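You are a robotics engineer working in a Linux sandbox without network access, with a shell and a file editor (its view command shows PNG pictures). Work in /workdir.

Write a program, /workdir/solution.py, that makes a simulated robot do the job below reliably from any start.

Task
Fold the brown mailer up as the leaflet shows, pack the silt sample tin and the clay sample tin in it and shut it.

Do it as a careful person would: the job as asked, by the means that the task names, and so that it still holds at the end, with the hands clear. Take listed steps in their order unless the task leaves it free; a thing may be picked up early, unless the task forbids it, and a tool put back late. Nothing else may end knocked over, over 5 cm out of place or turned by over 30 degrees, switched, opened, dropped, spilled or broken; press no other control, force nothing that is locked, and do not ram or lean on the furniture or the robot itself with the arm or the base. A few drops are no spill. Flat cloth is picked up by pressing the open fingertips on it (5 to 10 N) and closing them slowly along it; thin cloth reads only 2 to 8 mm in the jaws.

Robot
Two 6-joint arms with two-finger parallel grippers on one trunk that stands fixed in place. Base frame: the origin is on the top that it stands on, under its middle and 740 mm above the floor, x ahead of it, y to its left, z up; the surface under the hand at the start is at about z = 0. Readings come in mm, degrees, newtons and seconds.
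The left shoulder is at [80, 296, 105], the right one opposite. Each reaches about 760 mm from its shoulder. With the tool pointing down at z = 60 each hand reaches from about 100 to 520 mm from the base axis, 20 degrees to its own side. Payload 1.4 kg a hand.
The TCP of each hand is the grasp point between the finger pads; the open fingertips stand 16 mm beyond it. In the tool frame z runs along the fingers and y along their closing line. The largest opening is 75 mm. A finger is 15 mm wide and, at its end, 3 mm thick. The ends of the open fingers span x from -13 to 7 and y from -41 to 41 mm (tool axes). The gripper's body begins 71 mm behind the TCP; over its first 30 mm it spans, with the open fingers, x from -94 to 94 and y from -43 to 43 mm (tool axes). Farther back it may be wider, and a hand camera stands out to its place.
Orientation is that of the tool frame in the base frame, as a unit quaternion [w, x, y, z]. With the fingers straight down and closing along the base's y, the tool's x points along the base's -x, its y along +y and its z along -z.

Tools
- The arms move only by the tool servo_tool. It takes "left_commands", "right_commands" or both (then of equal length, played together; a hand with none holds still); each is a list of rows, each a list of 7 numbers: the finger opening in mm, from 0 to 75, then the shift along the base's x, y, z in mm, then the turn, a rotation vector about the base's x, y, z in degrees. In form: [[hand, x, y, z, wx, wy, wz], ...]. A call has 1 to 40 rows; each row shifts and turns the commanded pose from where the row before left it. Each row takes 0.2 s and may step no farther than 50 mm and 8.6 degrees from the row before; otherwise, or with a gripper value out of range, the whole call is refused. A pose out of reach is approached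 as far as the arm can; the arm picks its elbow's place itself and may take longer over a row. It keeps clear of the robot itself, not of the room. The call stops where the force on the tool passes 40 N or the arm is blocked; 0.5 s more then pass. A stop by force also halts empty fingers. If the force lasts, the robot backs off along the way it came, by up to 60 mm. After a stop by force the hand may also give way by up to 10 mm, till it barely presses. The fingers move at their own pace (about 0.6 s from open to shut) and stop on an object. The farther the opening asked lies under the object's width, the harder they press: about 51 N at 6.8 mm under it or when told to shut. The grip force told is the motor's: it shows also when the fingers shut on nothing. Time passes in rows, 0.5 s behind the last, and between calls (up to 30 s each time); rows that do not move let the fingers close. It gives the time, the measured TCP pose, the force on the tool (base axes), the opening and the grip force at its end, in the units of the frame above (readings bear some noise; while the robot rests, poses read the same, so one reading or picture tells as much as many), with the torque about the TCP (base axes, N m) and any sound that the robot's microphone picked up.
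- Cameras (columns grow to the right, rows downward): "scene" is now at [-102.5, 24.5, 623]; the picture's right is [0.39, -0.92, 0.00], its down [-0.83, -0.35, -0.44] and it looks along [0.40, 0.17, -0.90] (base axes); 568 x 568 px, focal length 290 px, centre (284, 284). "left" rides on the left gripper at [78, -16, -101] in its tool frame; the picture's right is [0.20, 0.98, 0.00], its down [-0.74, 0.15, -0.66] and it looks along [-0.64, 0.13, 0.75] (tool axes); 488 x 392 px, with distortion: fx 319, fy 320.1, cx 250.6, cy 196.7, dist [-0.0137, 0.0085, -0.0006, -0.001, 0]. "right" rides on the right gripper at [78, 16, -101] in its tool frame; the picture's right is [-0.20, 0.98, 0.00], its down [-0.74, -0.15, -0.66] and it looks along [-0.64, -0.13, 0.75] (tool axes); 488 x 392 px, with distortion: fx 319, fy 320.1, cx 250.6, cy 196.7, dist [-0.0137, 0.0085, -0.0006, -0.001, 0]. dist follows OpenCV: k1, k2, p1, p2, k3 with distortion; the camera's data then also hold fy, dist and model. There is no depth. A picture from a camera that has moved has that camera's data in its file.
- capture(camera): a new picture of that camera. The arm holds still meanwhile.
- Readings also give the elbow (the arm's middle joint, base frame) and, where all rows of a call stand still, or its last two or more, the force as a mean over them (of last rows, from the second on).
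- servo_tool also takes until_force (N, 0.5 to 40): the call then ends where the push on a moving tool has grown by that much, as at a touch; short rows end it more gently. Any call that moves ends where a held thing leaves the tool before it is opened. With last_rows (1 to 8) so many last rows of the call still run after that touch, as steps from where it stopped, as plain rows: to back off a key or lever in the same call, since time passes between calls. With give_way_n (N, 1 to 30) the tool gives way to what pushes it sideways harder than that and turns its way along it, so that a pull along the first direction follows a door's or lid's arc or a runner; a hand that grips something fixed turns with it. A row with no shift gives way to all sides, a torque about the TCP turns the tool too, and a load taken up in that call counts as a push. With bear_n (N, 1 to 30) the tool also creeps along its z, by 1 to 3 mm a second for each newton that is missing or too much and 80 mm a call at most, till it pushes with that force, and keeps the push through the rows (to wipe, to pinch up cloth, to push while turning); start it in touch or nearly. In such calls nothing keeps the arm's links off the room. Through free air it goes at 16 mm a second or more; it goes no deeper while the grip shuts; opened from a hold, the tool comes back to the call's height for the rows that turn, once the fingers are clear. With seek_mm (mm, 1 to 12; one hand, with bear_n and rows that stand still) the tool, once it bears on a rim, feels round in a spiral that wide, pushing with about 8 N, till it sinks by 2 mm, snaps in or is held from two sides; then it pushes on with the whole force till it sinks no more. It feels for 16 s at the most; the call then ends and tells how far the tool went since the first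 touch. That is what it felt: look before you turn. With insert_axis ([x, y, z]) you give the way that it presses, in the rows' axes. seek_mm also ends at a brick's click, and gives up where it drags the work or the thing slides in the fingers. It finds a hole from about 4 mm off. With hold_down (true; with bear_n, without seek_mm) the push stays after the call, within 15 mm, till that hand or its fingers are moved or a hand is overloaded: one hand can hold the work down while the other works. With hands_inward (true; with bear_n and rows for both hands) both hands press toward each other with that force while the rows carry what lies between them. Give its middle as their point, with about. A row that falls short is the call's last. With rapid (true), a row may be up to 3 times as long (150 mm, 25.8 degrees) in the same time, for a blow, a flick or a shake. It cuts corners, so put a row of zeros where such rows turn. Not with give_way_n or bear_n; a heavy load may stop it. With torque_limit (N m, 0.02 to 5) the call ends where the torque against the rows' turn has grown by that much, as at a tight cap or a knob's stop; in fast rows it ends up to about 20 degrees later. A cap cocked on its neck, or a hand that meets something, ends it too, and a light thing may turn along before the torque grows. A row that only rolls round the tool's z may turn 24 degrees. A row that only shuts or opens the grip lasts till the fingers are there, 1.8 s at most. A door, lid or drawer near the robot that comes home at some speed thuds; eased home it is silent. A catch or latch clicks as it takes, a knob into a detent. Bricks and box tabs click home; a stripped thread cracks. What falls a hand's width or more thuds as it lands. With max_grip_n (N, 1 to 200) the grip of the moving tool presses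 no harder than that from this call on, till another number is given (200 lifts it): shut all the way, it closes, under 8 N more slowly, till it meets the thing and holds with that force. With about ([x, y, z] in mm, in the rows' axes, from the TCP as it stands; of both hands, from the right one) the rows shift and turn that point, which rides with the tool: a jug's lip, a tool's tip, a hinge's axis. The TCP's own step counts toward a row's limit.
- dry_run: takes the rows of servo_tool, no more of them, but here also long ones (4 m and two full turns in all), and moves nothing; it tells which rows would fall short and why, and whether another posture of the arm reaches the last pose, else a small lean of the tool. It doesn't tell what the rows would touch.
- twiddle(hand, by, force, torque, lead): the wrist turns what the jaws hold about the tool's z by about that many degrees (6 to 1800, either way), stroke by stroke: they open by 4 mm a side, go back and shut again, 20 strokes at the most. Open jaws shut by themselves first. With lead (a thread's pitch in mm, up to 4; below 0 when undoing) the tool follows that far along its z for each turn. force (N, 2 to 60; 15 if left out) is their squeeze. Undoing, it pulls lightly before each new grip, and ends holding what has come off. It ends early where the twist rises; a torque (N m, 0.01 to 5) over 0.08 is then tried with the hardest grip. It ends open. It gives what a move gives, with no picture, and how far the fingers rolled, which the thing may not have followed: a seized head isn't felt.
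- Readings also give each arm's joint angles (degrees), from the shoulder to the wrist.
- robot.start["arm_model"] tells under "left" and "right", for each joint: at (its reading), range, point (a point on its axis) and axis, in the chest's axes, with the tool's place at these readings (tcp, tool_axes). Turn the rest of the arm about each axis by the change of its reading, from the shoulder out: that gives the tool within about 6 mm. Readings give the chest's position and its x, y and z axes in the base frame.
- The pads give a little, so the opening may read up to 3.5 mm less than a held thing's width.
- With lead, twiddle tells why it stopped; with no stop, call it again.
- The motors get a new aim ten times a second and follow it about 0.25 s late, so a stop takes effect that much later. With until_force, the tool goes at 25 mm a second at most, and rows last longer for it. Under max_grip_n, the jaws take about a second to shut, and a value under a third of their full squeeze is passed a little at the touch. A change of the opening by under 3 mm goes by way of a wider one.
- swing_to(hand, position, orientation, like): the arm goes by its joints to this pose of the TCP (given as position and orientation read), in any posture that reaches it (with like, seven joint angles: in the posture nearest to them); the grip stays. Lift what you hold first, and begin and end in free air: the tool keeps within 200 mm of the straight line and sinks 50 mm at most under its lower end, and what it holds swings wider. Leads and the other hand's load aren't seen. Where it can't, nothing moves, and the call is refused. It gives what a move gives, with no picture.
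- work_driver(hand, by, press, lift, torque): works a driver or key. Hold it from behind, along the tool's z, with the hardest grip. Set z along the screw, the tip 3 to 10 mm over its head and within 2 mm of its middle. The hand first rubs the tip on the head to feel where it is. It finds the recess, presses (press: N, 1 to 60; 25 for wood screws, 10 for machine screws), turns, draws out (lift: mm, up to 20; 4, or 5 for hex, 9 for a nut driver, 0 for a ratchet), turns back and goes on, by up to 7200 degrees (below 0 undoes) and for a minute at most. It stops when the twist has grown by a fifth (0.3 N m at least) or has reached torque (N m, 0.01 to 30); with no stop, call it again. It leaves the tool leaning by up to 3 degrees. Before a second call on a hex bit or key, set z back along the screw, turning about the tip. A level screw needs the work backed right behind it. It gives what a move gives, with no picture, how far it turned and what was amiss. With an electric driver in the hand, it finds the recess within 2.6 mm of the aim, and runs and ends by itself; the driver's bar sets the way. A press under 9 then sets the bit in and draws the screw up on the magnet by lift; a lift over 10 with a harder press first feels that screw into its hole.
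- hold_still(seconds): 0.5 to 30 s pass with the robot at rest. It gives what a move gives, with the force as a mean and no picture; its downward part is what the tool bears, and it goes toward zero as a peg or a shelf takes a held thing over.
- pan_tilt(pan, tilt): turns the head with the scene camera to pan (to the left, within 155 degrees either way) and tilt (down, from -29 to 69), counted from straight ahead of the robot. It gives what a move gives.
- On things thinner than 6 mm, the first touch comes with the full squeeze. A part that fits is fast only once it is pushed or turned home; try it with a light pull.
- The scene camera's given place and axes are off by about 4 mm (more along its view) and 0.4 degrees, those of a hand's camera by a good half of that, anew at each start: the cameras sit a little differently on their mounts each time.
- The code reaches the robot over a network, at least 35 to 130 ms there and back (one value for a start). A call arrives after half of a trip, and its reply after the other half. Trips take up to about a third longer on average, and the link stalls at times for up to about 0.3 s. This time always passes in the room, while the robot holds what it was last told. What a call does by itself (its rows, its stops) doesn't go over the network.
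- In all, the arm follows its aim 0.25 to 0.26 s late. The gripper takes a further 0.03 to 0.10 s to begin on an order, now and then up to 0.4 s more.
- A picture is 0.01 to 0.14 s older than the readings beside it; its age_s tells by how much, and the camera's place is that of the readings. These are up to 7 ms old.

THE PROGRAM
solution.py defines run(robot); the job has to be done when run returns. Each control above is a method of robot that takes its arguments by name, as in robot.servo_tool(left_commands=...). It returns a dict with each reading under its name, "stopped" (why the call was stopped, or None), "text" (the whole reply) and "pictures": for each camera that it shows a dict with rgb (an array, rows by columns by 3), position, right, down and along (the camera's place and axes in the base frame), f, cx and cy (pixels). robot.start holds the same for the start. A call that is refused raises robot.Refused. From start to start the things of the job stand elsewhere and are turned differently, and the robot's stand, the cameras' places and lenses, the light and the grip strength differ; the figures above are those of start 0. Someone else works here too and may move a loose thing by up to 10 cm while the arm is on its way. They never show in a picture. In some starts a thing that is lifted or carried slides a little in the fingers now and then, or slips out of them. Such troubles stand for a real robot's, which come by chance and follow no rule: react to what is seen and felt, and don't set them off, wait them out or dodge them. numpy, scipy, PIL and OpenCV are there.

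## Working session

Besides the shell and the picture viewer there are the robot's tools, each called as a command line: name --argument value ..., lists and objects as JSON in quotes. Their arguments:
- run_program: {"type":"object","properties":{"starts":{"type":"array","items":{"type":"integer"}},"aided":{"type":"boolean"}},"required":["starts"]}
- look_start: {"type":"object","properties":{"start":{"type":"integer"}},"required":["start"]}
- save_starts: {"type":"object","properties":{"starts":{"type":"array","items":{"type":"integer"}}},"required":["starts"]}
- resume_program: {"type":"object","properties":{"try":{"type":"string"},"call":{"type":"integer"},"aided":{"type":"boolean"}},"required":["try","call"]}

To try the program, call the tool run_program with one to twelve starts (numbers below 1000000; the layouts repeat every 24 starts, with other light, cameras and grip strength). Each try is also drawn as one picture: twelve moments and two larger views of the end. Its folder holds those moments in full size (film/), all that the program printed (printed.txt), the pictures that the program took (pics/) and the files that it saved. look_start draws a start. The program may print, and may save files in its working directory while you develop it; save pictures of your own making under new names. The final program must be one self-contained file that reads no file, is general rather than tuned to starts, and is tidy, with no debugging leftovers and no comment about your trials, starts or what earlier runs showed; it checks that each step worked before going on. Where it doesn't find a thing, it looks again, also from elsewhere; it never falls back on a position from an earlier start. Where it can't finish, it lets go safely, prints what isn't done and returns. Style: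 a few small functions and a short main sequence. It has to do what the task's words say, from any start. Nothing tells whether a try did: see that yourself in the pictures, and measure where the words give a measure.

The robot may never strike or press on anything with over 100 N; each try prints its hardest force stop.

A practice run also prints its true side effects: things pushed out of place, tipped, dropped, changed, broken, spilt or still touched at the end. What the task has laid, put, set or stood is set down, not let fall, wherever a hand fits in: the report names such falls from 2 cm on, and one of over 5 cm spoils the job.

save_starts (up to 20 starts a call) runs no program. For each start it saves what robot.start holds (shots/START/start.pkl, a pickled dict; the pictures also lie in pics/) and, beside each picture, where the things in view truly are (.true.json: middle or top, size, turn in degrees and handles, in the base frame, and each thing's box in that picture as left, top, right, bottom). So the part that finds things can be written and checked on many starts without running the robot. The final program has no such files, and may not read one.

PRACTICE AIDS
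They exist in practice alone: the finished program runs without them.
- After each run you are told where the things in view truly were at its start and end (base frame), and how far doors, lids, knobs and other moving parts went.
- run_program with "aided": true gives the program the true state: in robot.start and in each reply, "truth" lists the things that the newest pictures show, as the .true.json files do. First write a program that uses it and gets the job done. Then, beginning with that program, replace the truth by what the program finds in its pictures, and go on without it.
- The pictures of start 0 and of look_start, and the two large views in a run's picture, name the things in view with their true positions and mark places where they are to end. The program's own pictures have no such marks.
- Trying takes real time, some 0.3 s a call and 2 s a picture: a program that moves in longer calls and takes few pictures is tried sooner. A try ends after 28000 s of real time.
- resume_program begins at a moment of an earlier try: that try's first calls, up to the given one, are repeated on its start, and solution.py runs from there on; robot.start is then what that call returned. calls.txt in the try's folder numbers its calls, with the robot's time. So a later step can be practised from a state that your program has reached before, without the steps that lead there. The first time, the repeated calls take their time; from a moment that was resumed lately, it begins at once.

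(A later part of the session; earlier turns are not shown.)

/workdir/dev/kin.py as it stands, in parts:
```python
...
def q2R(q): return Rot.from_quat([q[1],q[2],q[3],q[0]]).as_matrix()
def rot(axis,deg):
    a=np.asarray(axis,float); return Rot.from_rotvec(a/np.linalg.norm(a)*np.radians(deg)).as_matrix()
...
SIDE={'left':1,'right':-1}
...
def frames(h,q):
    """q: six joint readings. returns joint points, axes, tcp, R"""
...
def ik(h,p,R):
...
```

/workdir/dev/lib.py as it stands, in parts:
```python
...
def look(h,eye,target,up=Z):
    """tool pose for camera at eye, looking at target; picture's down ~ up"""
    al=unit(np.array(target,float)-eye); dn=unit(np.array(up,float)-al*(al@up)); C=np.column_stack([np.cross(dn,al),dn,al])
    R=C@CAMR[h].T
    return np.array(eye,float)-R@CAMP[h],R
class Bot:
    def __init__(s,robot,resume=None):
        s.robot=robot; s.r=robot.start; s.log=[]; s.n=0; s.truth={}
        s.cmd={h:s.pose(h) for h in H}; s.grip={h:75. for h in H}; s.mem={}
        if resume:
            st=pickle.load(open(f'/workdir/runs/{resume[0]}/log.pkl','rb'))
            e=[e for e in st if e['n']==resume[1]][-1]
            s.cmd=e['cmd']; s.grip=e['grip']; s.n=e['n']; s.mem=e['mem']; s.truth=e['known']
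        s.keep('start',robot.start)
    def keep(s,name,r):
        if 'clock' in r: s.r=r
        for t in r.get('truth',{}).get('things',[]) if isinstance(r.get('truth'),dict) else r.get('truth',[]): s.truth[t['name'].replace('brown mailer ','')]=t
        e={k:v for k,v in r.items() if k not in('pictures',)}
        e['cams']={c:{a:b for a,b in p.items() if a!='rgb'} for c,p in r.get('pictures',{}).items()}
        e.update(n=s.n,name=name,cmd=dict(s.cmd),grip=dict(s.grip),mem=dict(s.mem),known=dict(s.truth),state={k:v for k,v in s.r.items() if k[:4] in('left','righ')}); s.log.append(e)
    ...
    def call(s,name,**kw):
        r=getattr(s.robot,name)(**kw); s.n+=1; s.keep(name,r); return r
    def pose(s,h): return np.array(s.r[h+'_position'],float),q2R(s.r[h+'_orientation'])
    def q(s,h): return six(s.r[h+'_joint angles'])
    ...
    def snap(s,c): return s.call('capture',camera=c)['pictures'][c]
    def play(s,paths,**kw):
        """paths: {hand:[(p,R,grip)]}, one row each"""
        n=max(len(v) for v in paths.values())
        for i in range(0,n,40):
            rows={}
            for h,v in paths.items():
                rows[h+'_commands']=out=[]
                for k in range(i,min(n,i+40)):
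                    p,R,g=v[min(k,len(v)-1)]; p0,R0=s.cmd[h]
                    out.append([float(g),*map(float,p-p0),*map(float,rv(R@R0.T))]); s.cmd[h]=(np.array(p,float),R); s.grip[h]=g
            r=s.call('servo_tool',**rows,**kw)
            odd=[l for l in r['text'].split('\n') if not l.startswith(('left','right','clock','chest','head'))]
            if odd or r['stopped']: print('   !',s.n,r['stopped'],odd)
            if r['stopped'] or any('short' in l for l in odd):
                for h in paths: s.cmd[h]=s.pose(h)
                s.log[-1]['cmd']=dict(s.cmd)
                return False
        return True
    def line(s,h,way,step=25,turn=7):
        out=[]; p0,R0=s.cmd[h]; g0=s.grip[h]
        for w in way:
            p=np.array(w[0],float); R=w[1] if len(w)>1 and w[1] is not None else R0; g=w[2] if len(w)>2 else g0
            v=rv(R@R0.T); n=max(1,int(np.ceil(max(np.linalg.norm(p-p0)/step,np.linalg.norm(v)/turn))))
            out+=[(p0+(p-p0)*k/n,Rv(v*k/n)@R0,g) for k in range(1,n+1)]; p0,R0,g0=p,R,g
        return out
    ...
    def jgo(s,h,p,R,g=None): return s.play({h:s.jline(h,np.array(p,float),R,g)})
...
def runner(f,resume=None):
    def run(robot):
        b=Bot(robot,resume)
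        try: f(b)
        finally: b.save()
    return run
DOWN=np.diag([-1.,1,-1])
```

run_program --starts '[18]' --aided true

```text
start 18: the program ran to its end; ended at 19 s after 19 calls; force stops 0; side effects: none; picture: runs/004_start18/film.png
truly, at the start (base frame, mm): brown mailer middle [149.0, 2.0, 2.0], turned -61.0 degrees; silt sample tin middle [273.0, 283.0, 12.0], turned -64.0 degrees; brown mailer inside top [152.0, 4.0, 3.0], turned -61.0 degrees; clay sample tin middle [274.0, -199.0, 12.0], turned -17.0 degrees; brown mailer tuck flap middle [357.0, 117.0, 2.0], turned to -0.0 degrees (shut 90.0, open 0.0); brown mailer left lid wing middle [244.0, 165.0, 2.0], turned to 0.0 degrees (shut 90.0, open 0.0); brown mailer right inner wall middle [234.0, -153.0, 2.0], turned to 0.0 degrees (shut 90.0, open 0.0); brown mailer lid middle [290.0, 80.0, 2.0], turned to -0.0 degrees (shut 90.0, open 0.0); brown mailer right wall top middle [220.0, -126.0, 2.0], turned to 0.0 degrees (shut 90.0, open 0.0); mailer leaflet middle [522.0, 22.0, 133.0], turned -93.0 degrees; brown mailer right back ear middle [271.0, -54.0, 2.0], turned to 0.0 degrees (shut 90.0, open 0.0); brown mailer right outer wall middle [205.0, -99.0, 2.0], turned to -0.0 degrees (shut 90.0, open 0.0); brown mailer left back ear middle [167.0, 136.0, 2.0], turned to 0.0 degrees (shut 90.0, open 0.0); brown mailer right lid wing middle [338.0, -5.0, 2.0], turned to 0.0 degrees (shut 90.0, open 0.0); brown mailer back wall middle [220.0, 42.0, 2.0], turned to -0.0 degrees (shut 90.0, open 0.0); brown mailer right front ear middle [131.0, -131.0, 2.0], turned to -0.0 degrees (shut 90.0, open 0.0)
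truly, at the end (base frame, mm): brown mailer middle [149.0, 2.0, 2.0], turned -61.0 degrees; silt sample tin middle [273.0, 283.0, 12.0], turned -64.0 degrees; brown mailer inside top [152.0, 4.0, 3.0], turned -61.0 degrees; clay sample tin middle [274.0, -199.0, 12.0], turned -17.0 degrees; brown mailer lid middle [290.0, 80.0, 2.0], turned to -0.0 degrees (shut 90.0, open 0.0); brown mailer left lid wing middle [244.0, 165.0, 2.0], turned to 0.0 degrees (shut 90.0, open 0.0); brown mailer right back ear middle [271.0, -54.0, 2.0], turned to 0.0 degrees (shut 90.0, open 0.0); brown mailer back wall middle [220.0, 42.0, 2.0], turned to -0.0 degrees (shut 90.0, open 0.0); brown mailer left back ear middle [167.0, 136.0, 2.0], turned to 0.0 degrees (shut 90.0, open 0.0); brown mailer tuck flap middle [357.0, 117.0, 2.0], turned to -0.0 degrees (shut 90.0, open 0.0); brown mailer right lid wing middle [338.0, -5.0, 2.0], turned to 0.0 degrees (shut 90.0, open 0.0); brown mailer right outer wall middle [205.0, -99.0, 2.0], turned to -0.0 degrees (shut 90.0, open 0.0); brown mailer right wall top middle [220.0, -126.0, 2.0], turned to 0.0 degrees (shut 90.0, open 0.0); brown mailer right inner wall middle [234.0, -153.0, 2.0], turned to 0.0 degrees (shut 90.0, open 0.0); brown mailer left outer wall middle [93.0, 104.0, 2.0], turned to -0.0 degrees (shut 90.0, open 0.0); brown mailer left wall top middle [78.0, 131.0, 2.0], turned to 0.0 degrees (shut 90.0, open 0.0)
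truly, parts that move: brown mailer tuck flap turns from 90 (shut) to 0 (open) degrees: -0 at the start, -0 to -0 on the way, -0 at the end; brown mailer left lid wing turns from 90 (shut) to 0 (open) degrees: 0 at the start, 0 to 0 on the way, 0 at the end; brown mailer right inner wall turns from 90 (shut) to 0 (open) degrees: 0 at the start, 0 to 0 on the way, 0 at the end; brown mailer lid turns from 90 (shut) to 0 (open) degrees: -0 at the start, -0 to -0 on the way, -0 at the end; brown mailer right wall top turns from 90 (shut) to 0 (open) degrees: 0 at the start, 0 to 0 on the way, 0 at the end; brown mailer right back ear turns from 90 (shut) to 0 (open) degrees: 0 at the start, 0 to 0 on the way, 0 at the end; brown mailer right outer wall turns from 90 (shut) to 0 (open) degrees: -0 at the start, -0 to -0 on the way, -0 at the end; brown mailer left back ear turns from 90 (shut) to 0 (open) degrees: 0 at the start, 0 to 0 on the way, 0 at the end
   2 bw=-0 lbe=0 llw=0 l=-0 rbe=0 rfe=-0 riw=0 rlw=0 row=-0 rwt=0 tf=-0 [([149.0, 2.0, 2.0], -61.0, 0)]
3  r p [314.9   8.1 192.1] err [-0.4 -0.3 -1.6] [-0.   0.3  0.2] F [2.7 2.  1.5] gap 75.0
5  r p [280.  -23.8  87.1] err [ 0.1 -0.6 -1.4] [-0.3  0.1 -0.4] F [ 1.7  1.1 -0.5] gap 75.0
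6  l p [280.5  98.4  40.9] err [ 0.5 -1.6  0.9] [-0.2  0.3 -0.3] F [ 1.9 -1.1  0.6] gap 75.0
8  l p [272.  107.5  40. ] err [-8.   7.5  0. ] [ 0.1  0.1 44.4] F [-0.3  1.2 -0.9] gap 75.0
10  l p [272.  107.5  40. ] err [-8.   7.5  0. ] [ 0.   0.2 43.8] F [ 0.2  0.4 -0.5] gap 0.0
12  l p [272.  107.5  40. ] err [-8.   7.5  0. ] [  0.1   0.2 113.8] F [ 0.3  0.4 -0.4] gap 0.0
14  l p [263.6 125.   40.5] err [-16.4  25.    0.5] [-0.1 -0.1 84.7] F [ 2.3 -0.6  0.2] gap 0.0
16  l p [263.7 125.   40.5] err [-16.3  25.    0.5] [-0.  -0.2 14.7] F [ 1.6 -0.2 -0.5] gap 0.0
```

```bash
cd /workdir; python3 dev/mont.py -i 1:9 -c 4
```

```text
/workdir/runs/004_start18 8
```

View /tmp/m.png

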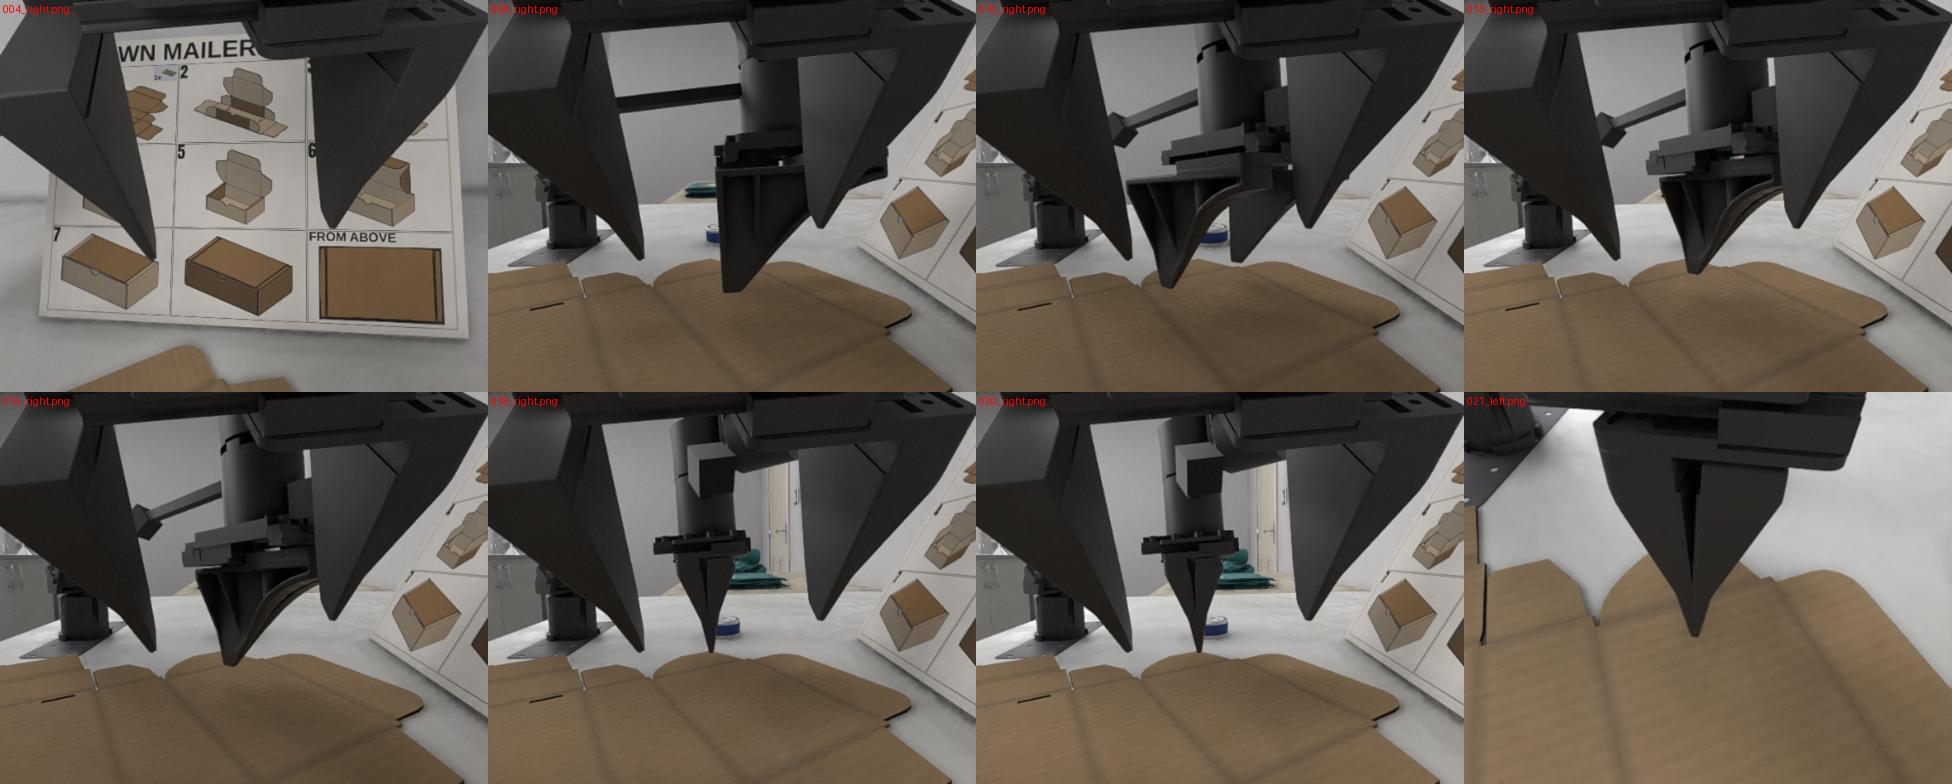

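```bash
cd /workdir; cat > dev/cam.py <<'E'
import cv2, json, pickle, glob
from lib import *
def proj(c,P):
    P=np.atleast_2d(P)-np.array(c['position']); x=P@c['right']; y=P@c['down']; z=P@c['along']; x=x/z;y=y/z
    if 'dist' in c:
        k1,k2,p1,p2,k3=c['dist']; r=x*x+y*y; d=1+k1*r+k2*r*r+k3*r**3
        x,y=x*d+2*p1*x*y+p2*(r+2*x*x),y*d+p1*(r+2*y*y)+2*p2*x*y
    return np.column_stack([c['f']*x+c['cx'],c.get('fy',c['f'])*y+c['cy']])
def loadrun(n):
    d=glob.glob(f'/workdir/runs/{n:03d}_*')[0]; L=pickle.load(open(d+'/log.pkl','rb'))
    fs=[f for f in sorted(glob.glob(d+'/pics/*.png'),key=lambda f:int(f.split('/')[-1].split('_')[0])) if '/000_' not in f]
    caps=[e for e in L if e['name']=='capture']
    for e,f in zip(caps,fs[-len(caps):]):
        e['cam']=list(e['cams'])[0]; e['c']=dict(e['cams'][e['cam']]); e['c']['rgb']=cv2.imread(f)[:,:,::-1].copy(); e['file']=f
    return L,caps
def epose(e,h): return np.array(e['state'][h+'_position']),q2R(e['state'][h+'_orientation'])
def warp(c,o,a,b,ar,br,k=4):
    A,B=np.meshgrid(np.arange(ar[0],ar[1],1/k),np.arange(br[0],br[1],1/k))
    P=o+A[...,None]*a+B[...,None]*b; uv=proj(c,P.reshape(-1,3)).reshape(*A.shape,2).astype(np.float32)
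    return cv2.remap(c['rgb'],uv[...,0],uv[...,1],cv2.INTER_CUBIC)
def grid(im,ar,br,k,step=10,col=(0,255,255)):
    o=im.copy()
    for a in range(int(np.ceil(ar[0]/step))*step,ar[1],step):
        x=int((a-ar[0])*k); cv2.line(o,(x,0),(x,o.shape[0]),col,1)
    for a in range(int(np.ceil(br[0]/step))*step,br[1],step):
        x=int((a-br[0])*k); cv2.line(o,(0,x),(o.shape[1],x),col,1)
    o=cv2.addWeighted(o,.25,im,.75,0)
    for a in range(int(np.ceil(ar[0]/step/2))*step*2,ar[1],step*2): cv2.putText(o,str(a),(int((a-ar[0])*k),12),0,.4,(255,0,0))
    for a in range(int(np.ceil(br[0]/step/2))*step*2,br[1],step*2): cv2.putText(o,str(a),(0,int((a-br[0])*k)),0,.4,(255,0,0))
    return o
def out(im,f='/tmp/m.png'): cv2.imwrite(f,im[:,:,::-1])
E
cat > /tmp/t.py <<'E'
import sys; sys.path.insert(0,'/workdir/dev')
from cam import *
L,C=loadrun(4)
print(L[8]['text'])
ims=[]
for e,ax,off in ((C[2],0,-1),(C[6],1,0)):
    p,R=epose(e,'left'); c=e['c']; c['rgb']=(255*(c['rgb']/255)**.5).astype(np.uint8)
    o=p+(R[:,1]*-38 if off else 0)
    ar=(-110,100) if ax==0 else(-70,70)
    ims.append(grid(warp(c,o,R[:,ax],R[:,2],ar,(-150,30),5),ar,(-150,30),5))
out(np.hstack(ims))
E
python3 /tmp/t.py
```

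```text
clock: 11.7
left_position: [272.0, 107.5, 40.0]
left_orientation: [-0.001, 0.388, 0.922, 0.0]
left_wrist_force: [-0.3, 1.2, -0.9]
left_ft_torque: [-0.01, 0.03, 0.03]
left_finger_gap: 75.0
left_grip_force: 0.0
left_joint angles: [42.7, 15.6, 0.0, 106.4, 58.1, 89.9, -3.1]
left_elbow: [126.9, 237.8, 359.0]
left hand out of reach, approached as far as the arm can: row 8 (row 8: the arm would meet the other arm; short by 1.0 mm and 7.0 degrees)
right_position: [279.9, -23.8, 87.0]
right_orientation: [-0.278, 0.722, -0.592, -0.224]
right_wrist_force: [-0.1, -0.3, -0.6]
right_ft_torque: [-0.03, -0.02, 0.0]
right_finger_gap: 75.0
right_grip_force: 0.2
right_joint angles: [43.2, -3.0, 0.0, 121.9, 29.4, 61.1, -49.8]
right_elbow: [65.1, -295.9, 369.1]
left joints allow a turn about the tool's z of: [0.0, -130.0]
chest position: [0.1, 0.1, 105.0]
chest axes: [[1.0, 0.0, 0.0], [0.0, 1.0, 0.0], [0.0, 0.0, 1.0]]
head pan, tilt: [0.1, 60.1]
```

View /tmp/m.png

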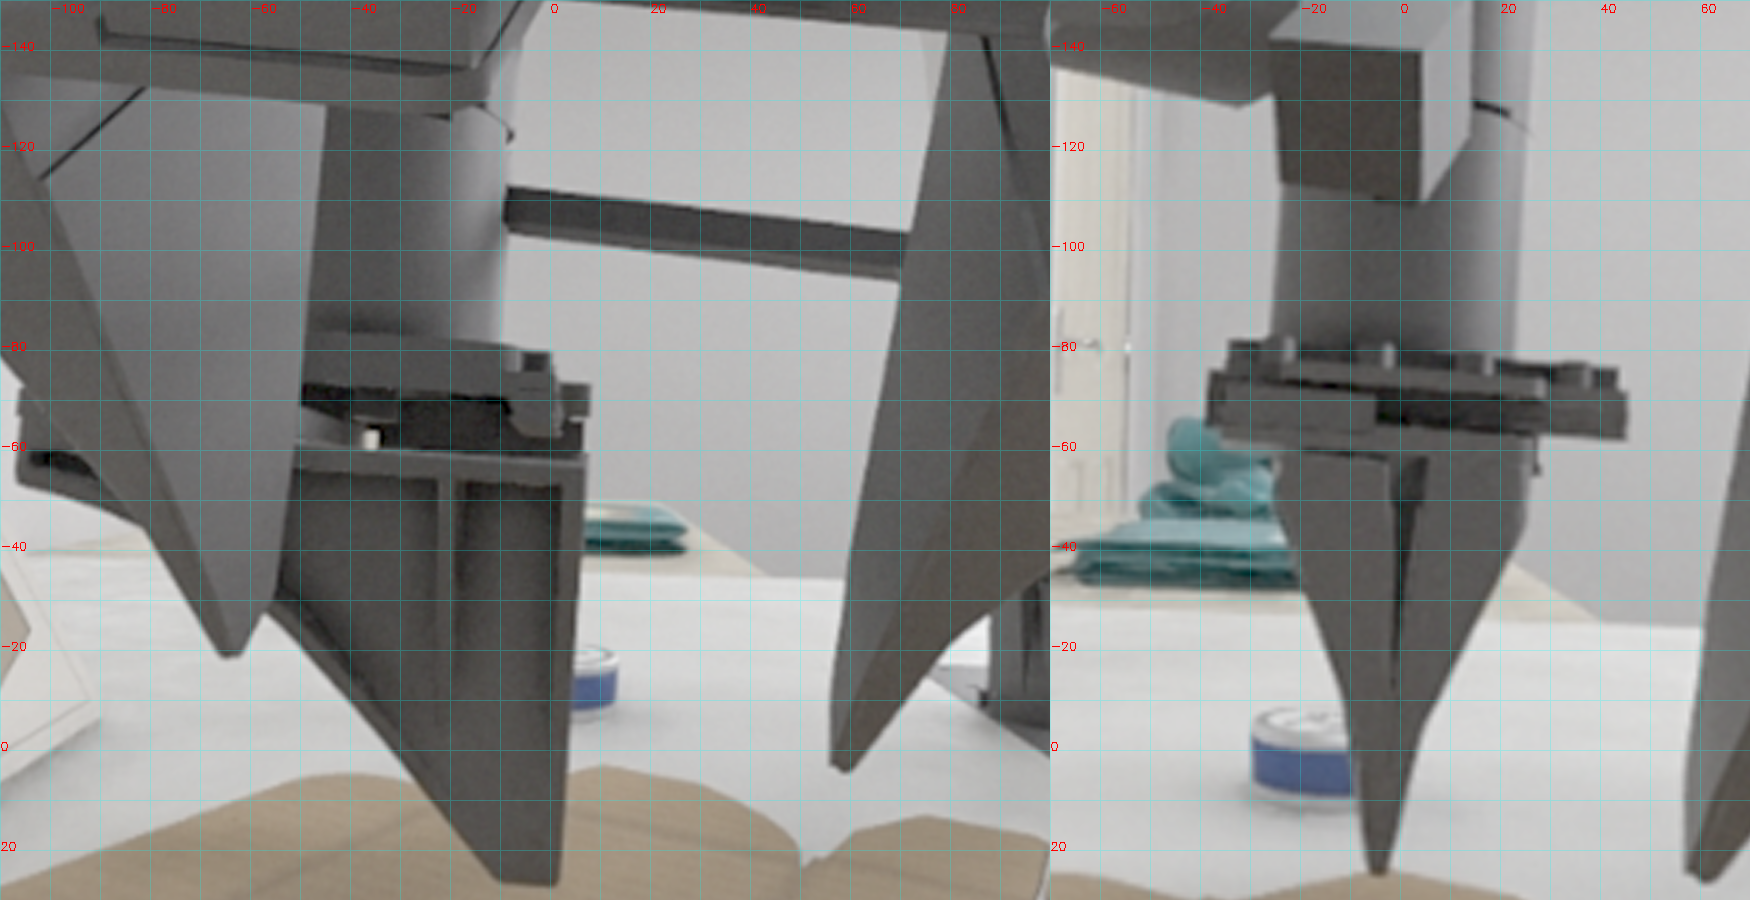

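```bash
cd /workdir; cat > /tmp/t.py <<'E'
import sys; sys.path.insert(0,'/workdir/dev')
from cam import *
from collections import defaultdict
D=defaultdict(list); ims=[]
for i in range(24):
    T={}
    for c in ['scene','left','right']:
        for t in json.load(open(f'shots/{i}/pics/000_{c}.true.json'))['things']: T[t['name']]=t
    m=T['brown mailer']; o=np.array(m['centre'][:2])
    a=m['yaw']
    k=[n for n in ('brown mailer tuck flap','brown mailer lid') if n in T]
    if k: d=np.array(T[k[0]]['centre'][:2])-o; a=np.degrees(np.arctan2(d[1],d[0]))-90
    R=rot(Z,a)[:2,:2]
    for n,t in T.items():
        if n.startswith('brown mailer '):
            for key in ('centre','pivot','handles','top'):
                if key in t:
                    v=(np.array(t[key]).ravel()[:2]-o)@R; v[0]=abs(v[0]); D[n.replace('left ','').replace('right ','')[13:],key].append(v)
    s=pickle.load(open(f'shots/{i}/start.pkl','rb')); c=s['pictures']['scene']
    im=warp(c,np.zeros(3),-Y,-X,(-750,750),(-750,350),.3)
    for x in (200,400): cv2.line(im,(0,int((750-x)*.3)),(450,int((750-x)*.3)),(255,0,0),1)
    cv2.line(im,(225,0),(225,330),(255,0,0),1); cv2.putText(im,str(i),(5,20),0,.7,(255,255,0),2)
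    ims.append(im)
for k,v in sorted(D.items()): print(k,np.round(np.mean(v,0),2).tolist(),len(v))
sel=[1,3,4,8,9,13,19,5,21,22,0,17]
out(np.vstack([np.hstack([ims[j] for j in sel[k:k+4]]) for k in (0,4,8)]))
E
python3 /tmp/t.py
```

```text
('back ear', 'centre') [108.5, 80.07] 41
('back ear', 'handles') [126.93, 76.28] 41
('back ear', 'pivot') [84.92, 82.23] 41
('back wall', 'centre') [0.37, 81.53] 23
('back wall', 'pivot') [0.35, 53.97] 23
('front ear', 'centre') [108.44, -80.26] 28
('front ear', 'handles') [126.84, -76.35] 28
('front ear', 'pivot') [84.87, -82.27] 28
('front wall', 'centre') [0.32, -81.31] 13
('front wall', 'pivot') [0.37, -54.14] 13
('inner wall', 'centre') [177.13, 0.02] 38
('inner wall', 'handles') [196.37, -0.1] 38
('inner wall', 'pivot') [150.17, 0.01] 38
('inside', 'top') [0.3, 3.92] 24
('lid', 'centre') [0.21, 161.44] 16
('lid', 'pivot') [0.32, 108.91] 16
('lid wing', 'centre') [96.9, 162.16] 30
('lid wing', 'handles') [115.0, 173.51] 30
('lid wing', 'pivot') [76.98, 159.83] 30
('outer wall', 'centre') [115.92, -0.03] 35
('outer wall', 'pivot') [88.28, -0.09] 35
('tuck flap', 'centre') [0.0, 237.63] 14
('tuck flap', 'handles') [0.36, 253.68] 14
('tuck flap', 'pivot') [0.33, 213.56] 14
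('wall top', 'centre') [146.87, -0.07] 33
('wall top', 'pivot') [143.26, 0.07] 33
```

View /tmp/m.png

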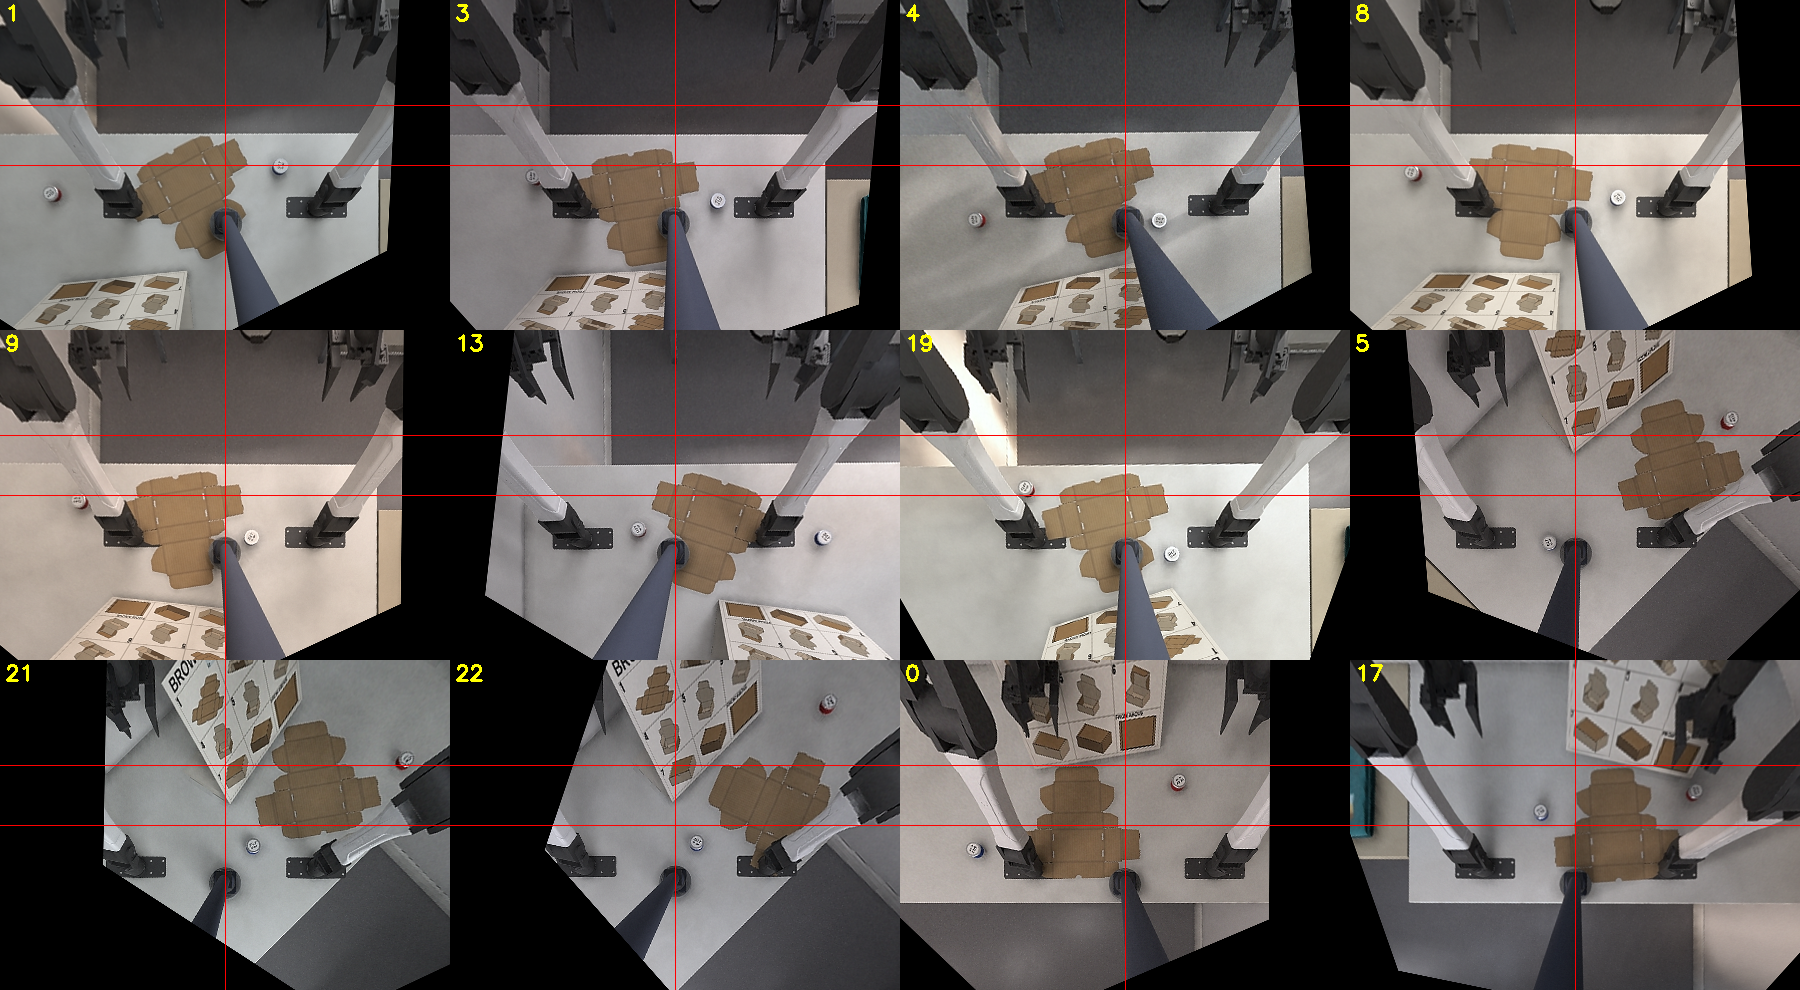

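```bash
cd /workdir; python3 - <<'E'
s=open('dev/lib.py').read()
s=s.replace("""odd=[l for l in r['text'].split('\\n') if not l.startswith(('left','right','clock','chest','head'))]""","""odd=[l for l in r['text'].split('\\n') if not l.startswith(('left_','right_','clock','chest','head','left joints allow','right joints allow'))]""")
open('dev/lib.py','w').write(s)
E
cat > solution.py <<'E'
import sys; sys.path.insert(0,'/workdir/dev')
from lib import *
def main(b):
    b.call('pan_tilt',pan=0,tilt=62)
    b.snap('scene')
    rng=np.random.default_rng(1)
    for h in H:
        s=SIDE[h]; home=b.cmd[h]; P=[]
        while len(P)<22:
            t=np.array([rng.uniform(130,260),rng.uniform(-90,110),0])
            az=rng.uniform(0,360); el=rng.uniform(40,90); d=rng.uniform(170,270)
            eye=t+d*rot(Z,az)@rot(Y,-el)@X
            p,R=look(h,eye,t,rot(Z,rng.uniform(0,360))@X*.6+Z)
            q,m=ik(h,p,R); F=frames(h,q)[0]
            if m>6 and 60<p[2]<220 and 110<p[0]<330 and -60<s*p[1]<250 and F[3:,0].max()<360 and F[3:,0].min()>100 and (p+R@[-94,0,-71])[2]>50: P.append((p,R,q))
        q=b.q(h)
        p,R=np.array([250,200*s,150.]),DOWN; b.jgo(h,p,R,0)
        while P:
            k=int(np.argmin([np.abs(x[2]-q).sum() for x in P])); p,R,q=P.pop(k)
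            b.jgo(h,p,R,0); b.snap(h)
        b.jgo(h,np.array([250,300*s,150.]),DOWN)
    b.snap('scene')
run=runner(main)
E
```

```text
(no output)
```

run_program --starts '[18,42]' --aided true

```text
start 18: the program ran to its end; ended at 87 s after 95 calls; force stops 0; side effects: none; picture: runs/005_start18/film.png
truly, at the start (base frame, mm): brown mailer middle [149.0, 2.0, 2.0], turned -61.0 degrees; silt sample tin middle [273.0, 283.0, 12.0], turned -64.0 degrees; brown mailer inside top [152.0, 4.0, 3.0], turned -61.0 degrees; clay sample tin middle [274.0, -199.0, 12.0], turned -17.0 degrees; brown mailer tuck flap middle [357.0, 117.0, 2.0], turned to -0.0 degrees (shut 90.0, open 0.0); brown mailer left lid wing middle [244.0, 165.0, 2.0], turned to 0.0 degrees (shut 90.0, open 0.0); brown mailer right inner wall middle [234.0, -153.0, 2.0], turned to 0.0 degrees (shut 90.0, open 0.0); brown mailer lid middle [290.0, 80.0, 2.0], turned to -0.0 degrees (shut 90.0, open 0.0); brown mailer right wall top middle [220.0, -126.0, 2.0], turned to 0.0 degrees (shut 90.0, open 0.0); mailer leaflet middle [522.0, 22.0, 133.0], turned -93.0 degrees; brown mailer right back ear middle [271.0, -54.0, 2.0], turned to 0.0 degrees (shut 90.0, open 0.0); brown mailer right outer wall middle [205.0, -99.0, 2.0], turned to -0.0 degrees (shut 90.0, open 0.0); brown mailer left back ear middle [167.0, 136.0, 2.0], turned to 0.0 degrees (shut 90.0, open 0.0); brown mailer right lid wing middle [338.0, -5.0, 2.0], turned to 0.0 degrees (shut 90.0, open 0.0); brown mailer back wall middle [220.0, 42.0, 2.0], turned to -0.0 degrees (shut 90.0, open 0.0); brown mailer right front ear middle [131.0, -131.0, 2.0], turned to -0.0 degrees (shut 90.0, open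 0.0)
truly, at the end (base frame, mm): brown mailer middle [149.0, 2.0, 2.0], turned -61.0 degrees; silt sample tin middle [273.0, 283.0, 12.0], turned -64.0 degrees; brown mailer inside top [152.0, 4.0, 3.0], turned -61.0 degrees; clay sample tin middle [274.0, -199.0, 12.0], turned -17.0 degrees; brown mailer left lid wing middle [244.0, 165.0, 2.0], turned to 0.0 degrees (shut 90.0, open 0.0); brown mailer right inner wall middle [234.0, -153.0, 2.0], turned to 0.0 degrees (shut 90.0, open 0.0); brown mailer right wall top middle [220.0, -126.0, 2.0], turned to 0.0 degrees (shut 90.0, open 0.0); brown mailer left back ear middle [167.0, 136.0, 2.0], turned to 0.0 degrees (shut 90.0, open 0.0); brown mailer right outer wall middle [205.0, -99.0, 2.0], turned to -0.0 degrees (shut 90.0, open 0.0); brown mailer right front ear middle [131.0, -131.0, 2.0], turned to -0.0 degrees (shut 90.0, open 0.0); brown mailer tuck flap middle [357.0, 117.0, 2.0], turned to -0.0 degrees (shut 90.0, open 0.0); brown mailer lid middle [290.0, 80.0, 2.0], turned to -0.0 degrees (shut 90.0, open 0.0); brown mailer left inner wall middle [64.0, 158.0, 2.0], turned to 0.0 degrees (shut 90.0, open 0.0); brown mailer left wall top middle [78.0, 131.0, 2.0], turned to 0.0 degrees (shut 90.0, open 0.0); brown mailer right back ear middle [271.0, -54.0, 2.0], turned to 0.0 degrees (shut 90.0, open 0.0); brown mailer left outer wall middle [93.0, 104.0, 2.0], turned to -0.0 degrees (shut 90.0, open 0.0)
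truly, parts that move: brown mailer tuck flap turns from 90 (shut) to 0 (open) degrees: -0 at the start, -0 to -0 on the way, -0 at the end; brown mailer left lid wing turns from 90 (shut) to 0 (open) degrees: 0 at the start, 0 to 0 on the way, 0 at the end; brown mailer right inner wall turns from 90 (shut) to 0 (open) degrees: 0 at the start, 0 to 0 on the way, 0 at the end; brown mailer lid turns from 90 (shut) to 0 (open) degrees: -0 at the start, -0 to -0 on the way, -0 at the end; brown mailer right wall top turns from 90 (shut) to 0 (open) degrees: 0 at the start, 0 to 0 on the way, 0 at the end; brown mailer right back ear turns from 90 (shut) to 0 (open) degrees: 0 at the start, 0 to 0 on the way, 0 at the end; brown mailer right outer wall turns from 90 (shut) to 0 (open) degrees: -0 at the start, -0 to -0 on the way, -0 at the end; brown mailer left back ear turns from 90 (shut) to 0 (open) degrees: 0 at the start, 0 to 0 on the way, 0 at the end

start 42: the program ran to its end; ended at 88 s after 95 calls; force stops 0; side effects: none; picture: runs/005_start42/film.png
truly, at the start (base frame, mm): brown mailer middle [149.0, 2.0, 2.0], turned -61.0 degrees; silt sample tin middle [273.0, 283.0, 12.0], turned -64.0 degrees; brown mailer inside top [152.0, 4.0, 3.0], turned -61.0 degrees; clay sample tin middle [274.0, -199.0, 12.0], turned -17.0 degrees; brown mailer tuck flap middle [357.0, 117.0, 2.0], turned to -0.0 degrees (shut 90.0, open 0.0); brown mailer left lid wing middle [244.0, 165.0, 2.0], turned to 0.0 degrees (shut 90.0, open 0.0); brown mailer right inner wall middle [234.0, -153.0, 2.0], turned to 0.0 degrees (shut 90.0, open 0.0); brown mailer lid middle [290.0, 80.0, 2.0], turned to -0.0 degrees (shut 90.0, open 0.0);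 brown mailer right wall top middle [220.0, -126.0, 2.0], turned to 0.0 degrees (shut 90.0, open 0.0); mailer leaflet middle [522.0, 22.0, 133.0], turned -93.0 degrees; brown mailer right back ear middle [271.0, -54.0, 2.0], turned to 0.0 degrees (shut 90.0, open 0.0); brown mailer right outer wall middle [205.0, -99.0, 2.0], turned to -0.0 degrees (shut 90.0, open 0.0); brown mailer left back ear middle [167.0, 136.0, 2.0], turned to 0.0 degrees (shut 90.0, open 0.0); brown mailer right lid wing middle [338.0, -5.0, 2.0], turned to 0.0 degrees (shut 90.0, open 0.0); brown mailer back wall middle [220.0, 42.0, 2.0], turned to -0.0 degrees (shut 90.0, open 0.0); brown mailer right front ear middle [131.0, -131.0, 2.0], turned to -0.0 degrees (shut 90.0, open 0.0)
truly, at the end (base frame, mm): brown mailer middle [149.0, 2.0, 2.0], turned -61.0 degrees; silt sample tin middle [273.0, 283.0, 12.0], turned -64.0 degrees; brown mailer inside top [152.0, 4.0, 3.0], turned -61.0 degrees; clay sample tin middle [274.0, -199.0, 12.0], turned -17.0 degrees; brown mailer left lid wing middle [244.0, 165.0, 2.0], turned to 0.0 degrees (shut 90.0, open 0.0); brown mailer right inner wall middle [234.0, -153.0, 2.0], turned to 0.0 degrees (shut 90.0, open 0.0); brown mailer right wall top middle [220.0, -126.0, 2.0], turned to 0.0 degrees (shut 90.0, open 0.0); brown mailer left back ear middle [167.0, 136.0, 2.0], turned to 0.0 degrees (shut 90.0, open 0.0); brown mailer right outer wall middle [205.0, -99.0, 2.0], turned to -0.0 degrees (shut 90.0, open 0.0); brown mailer right front ear middle [131.0, -131.0, 2.0], turned to -0.0 degrees (shut 90.0, open 0.0); brown mailer tuck flap middle [357.0, 117.0, 2.0], turned to -0.0 degrees (shut 90.0, open 0.0); brown mailer lid middle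 [290.0, 80.0, 2.0], turned to -0.0 degrees (shut 90.0, open 0.0); brown mailer left inner wall middle [64.0, 158.0, 2.0], turned to 0.0 degrees (shut 90.0, open 0.0); brown mailer left wall top middle [78.0, 131.0, 2.0], turned to 0.0 degrees (shut 90.0, open 0.0); brown mailer right back ear middle [271.0, -54.0, 2.0], turned to 0.0 degrees (shut 90.0, open 0.0); brown mailer left outer wall middle [93.0, 104.0, 2.0], turned to -0.0 degrees (shut 90.0, open 0.0)
truly, parts that move: brown mailer tuck flap turns from 90 (shut) to 0 (open) degrees: -0 at the start, -0 to -0 on the way, -0 at the end; brown mailer left lid wing turns from 90 (shut) to 0 (open) degrees: 0 at the start, 0 to 0 on the way, 0 at the end; brown mailer right inner wall turns from 90 (shut) to 0 (open) degrees: 0 at the start, 0 to 0 on the way, 0 at the end; brown mailer lid turns from 90 (shut) to 0 (open) degrees: -0 at the start, -0 to -0 on the way, -0 at the end; brown mailer right wall top turns from 90 (shut) to 0 (open) degrees: 0 at the start, 0 to 0 on the way, 0 at the end; brown mailer right back ear turns from 90 (shut) to 0 (open) degrees: 0 at the start, 0 to 0 on the way, 0 at the end; brown mailer right outer wall turns from 90 (shut) to 0 (open) degrees: -0 at the start, -0 to -0 on the way, -0 at the end; brown mailer left back ear turns from 90 (shut) to 0 (open) degrees: 0 at the start, 0 to 0 on the way, 0 at the end
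```

```bash
cd /workdir; python3 dev/mont.py -r 005 -i 1:45:3 -c 5 -s 0.7
```

```text
/workdir/runs/005_start42 15
```

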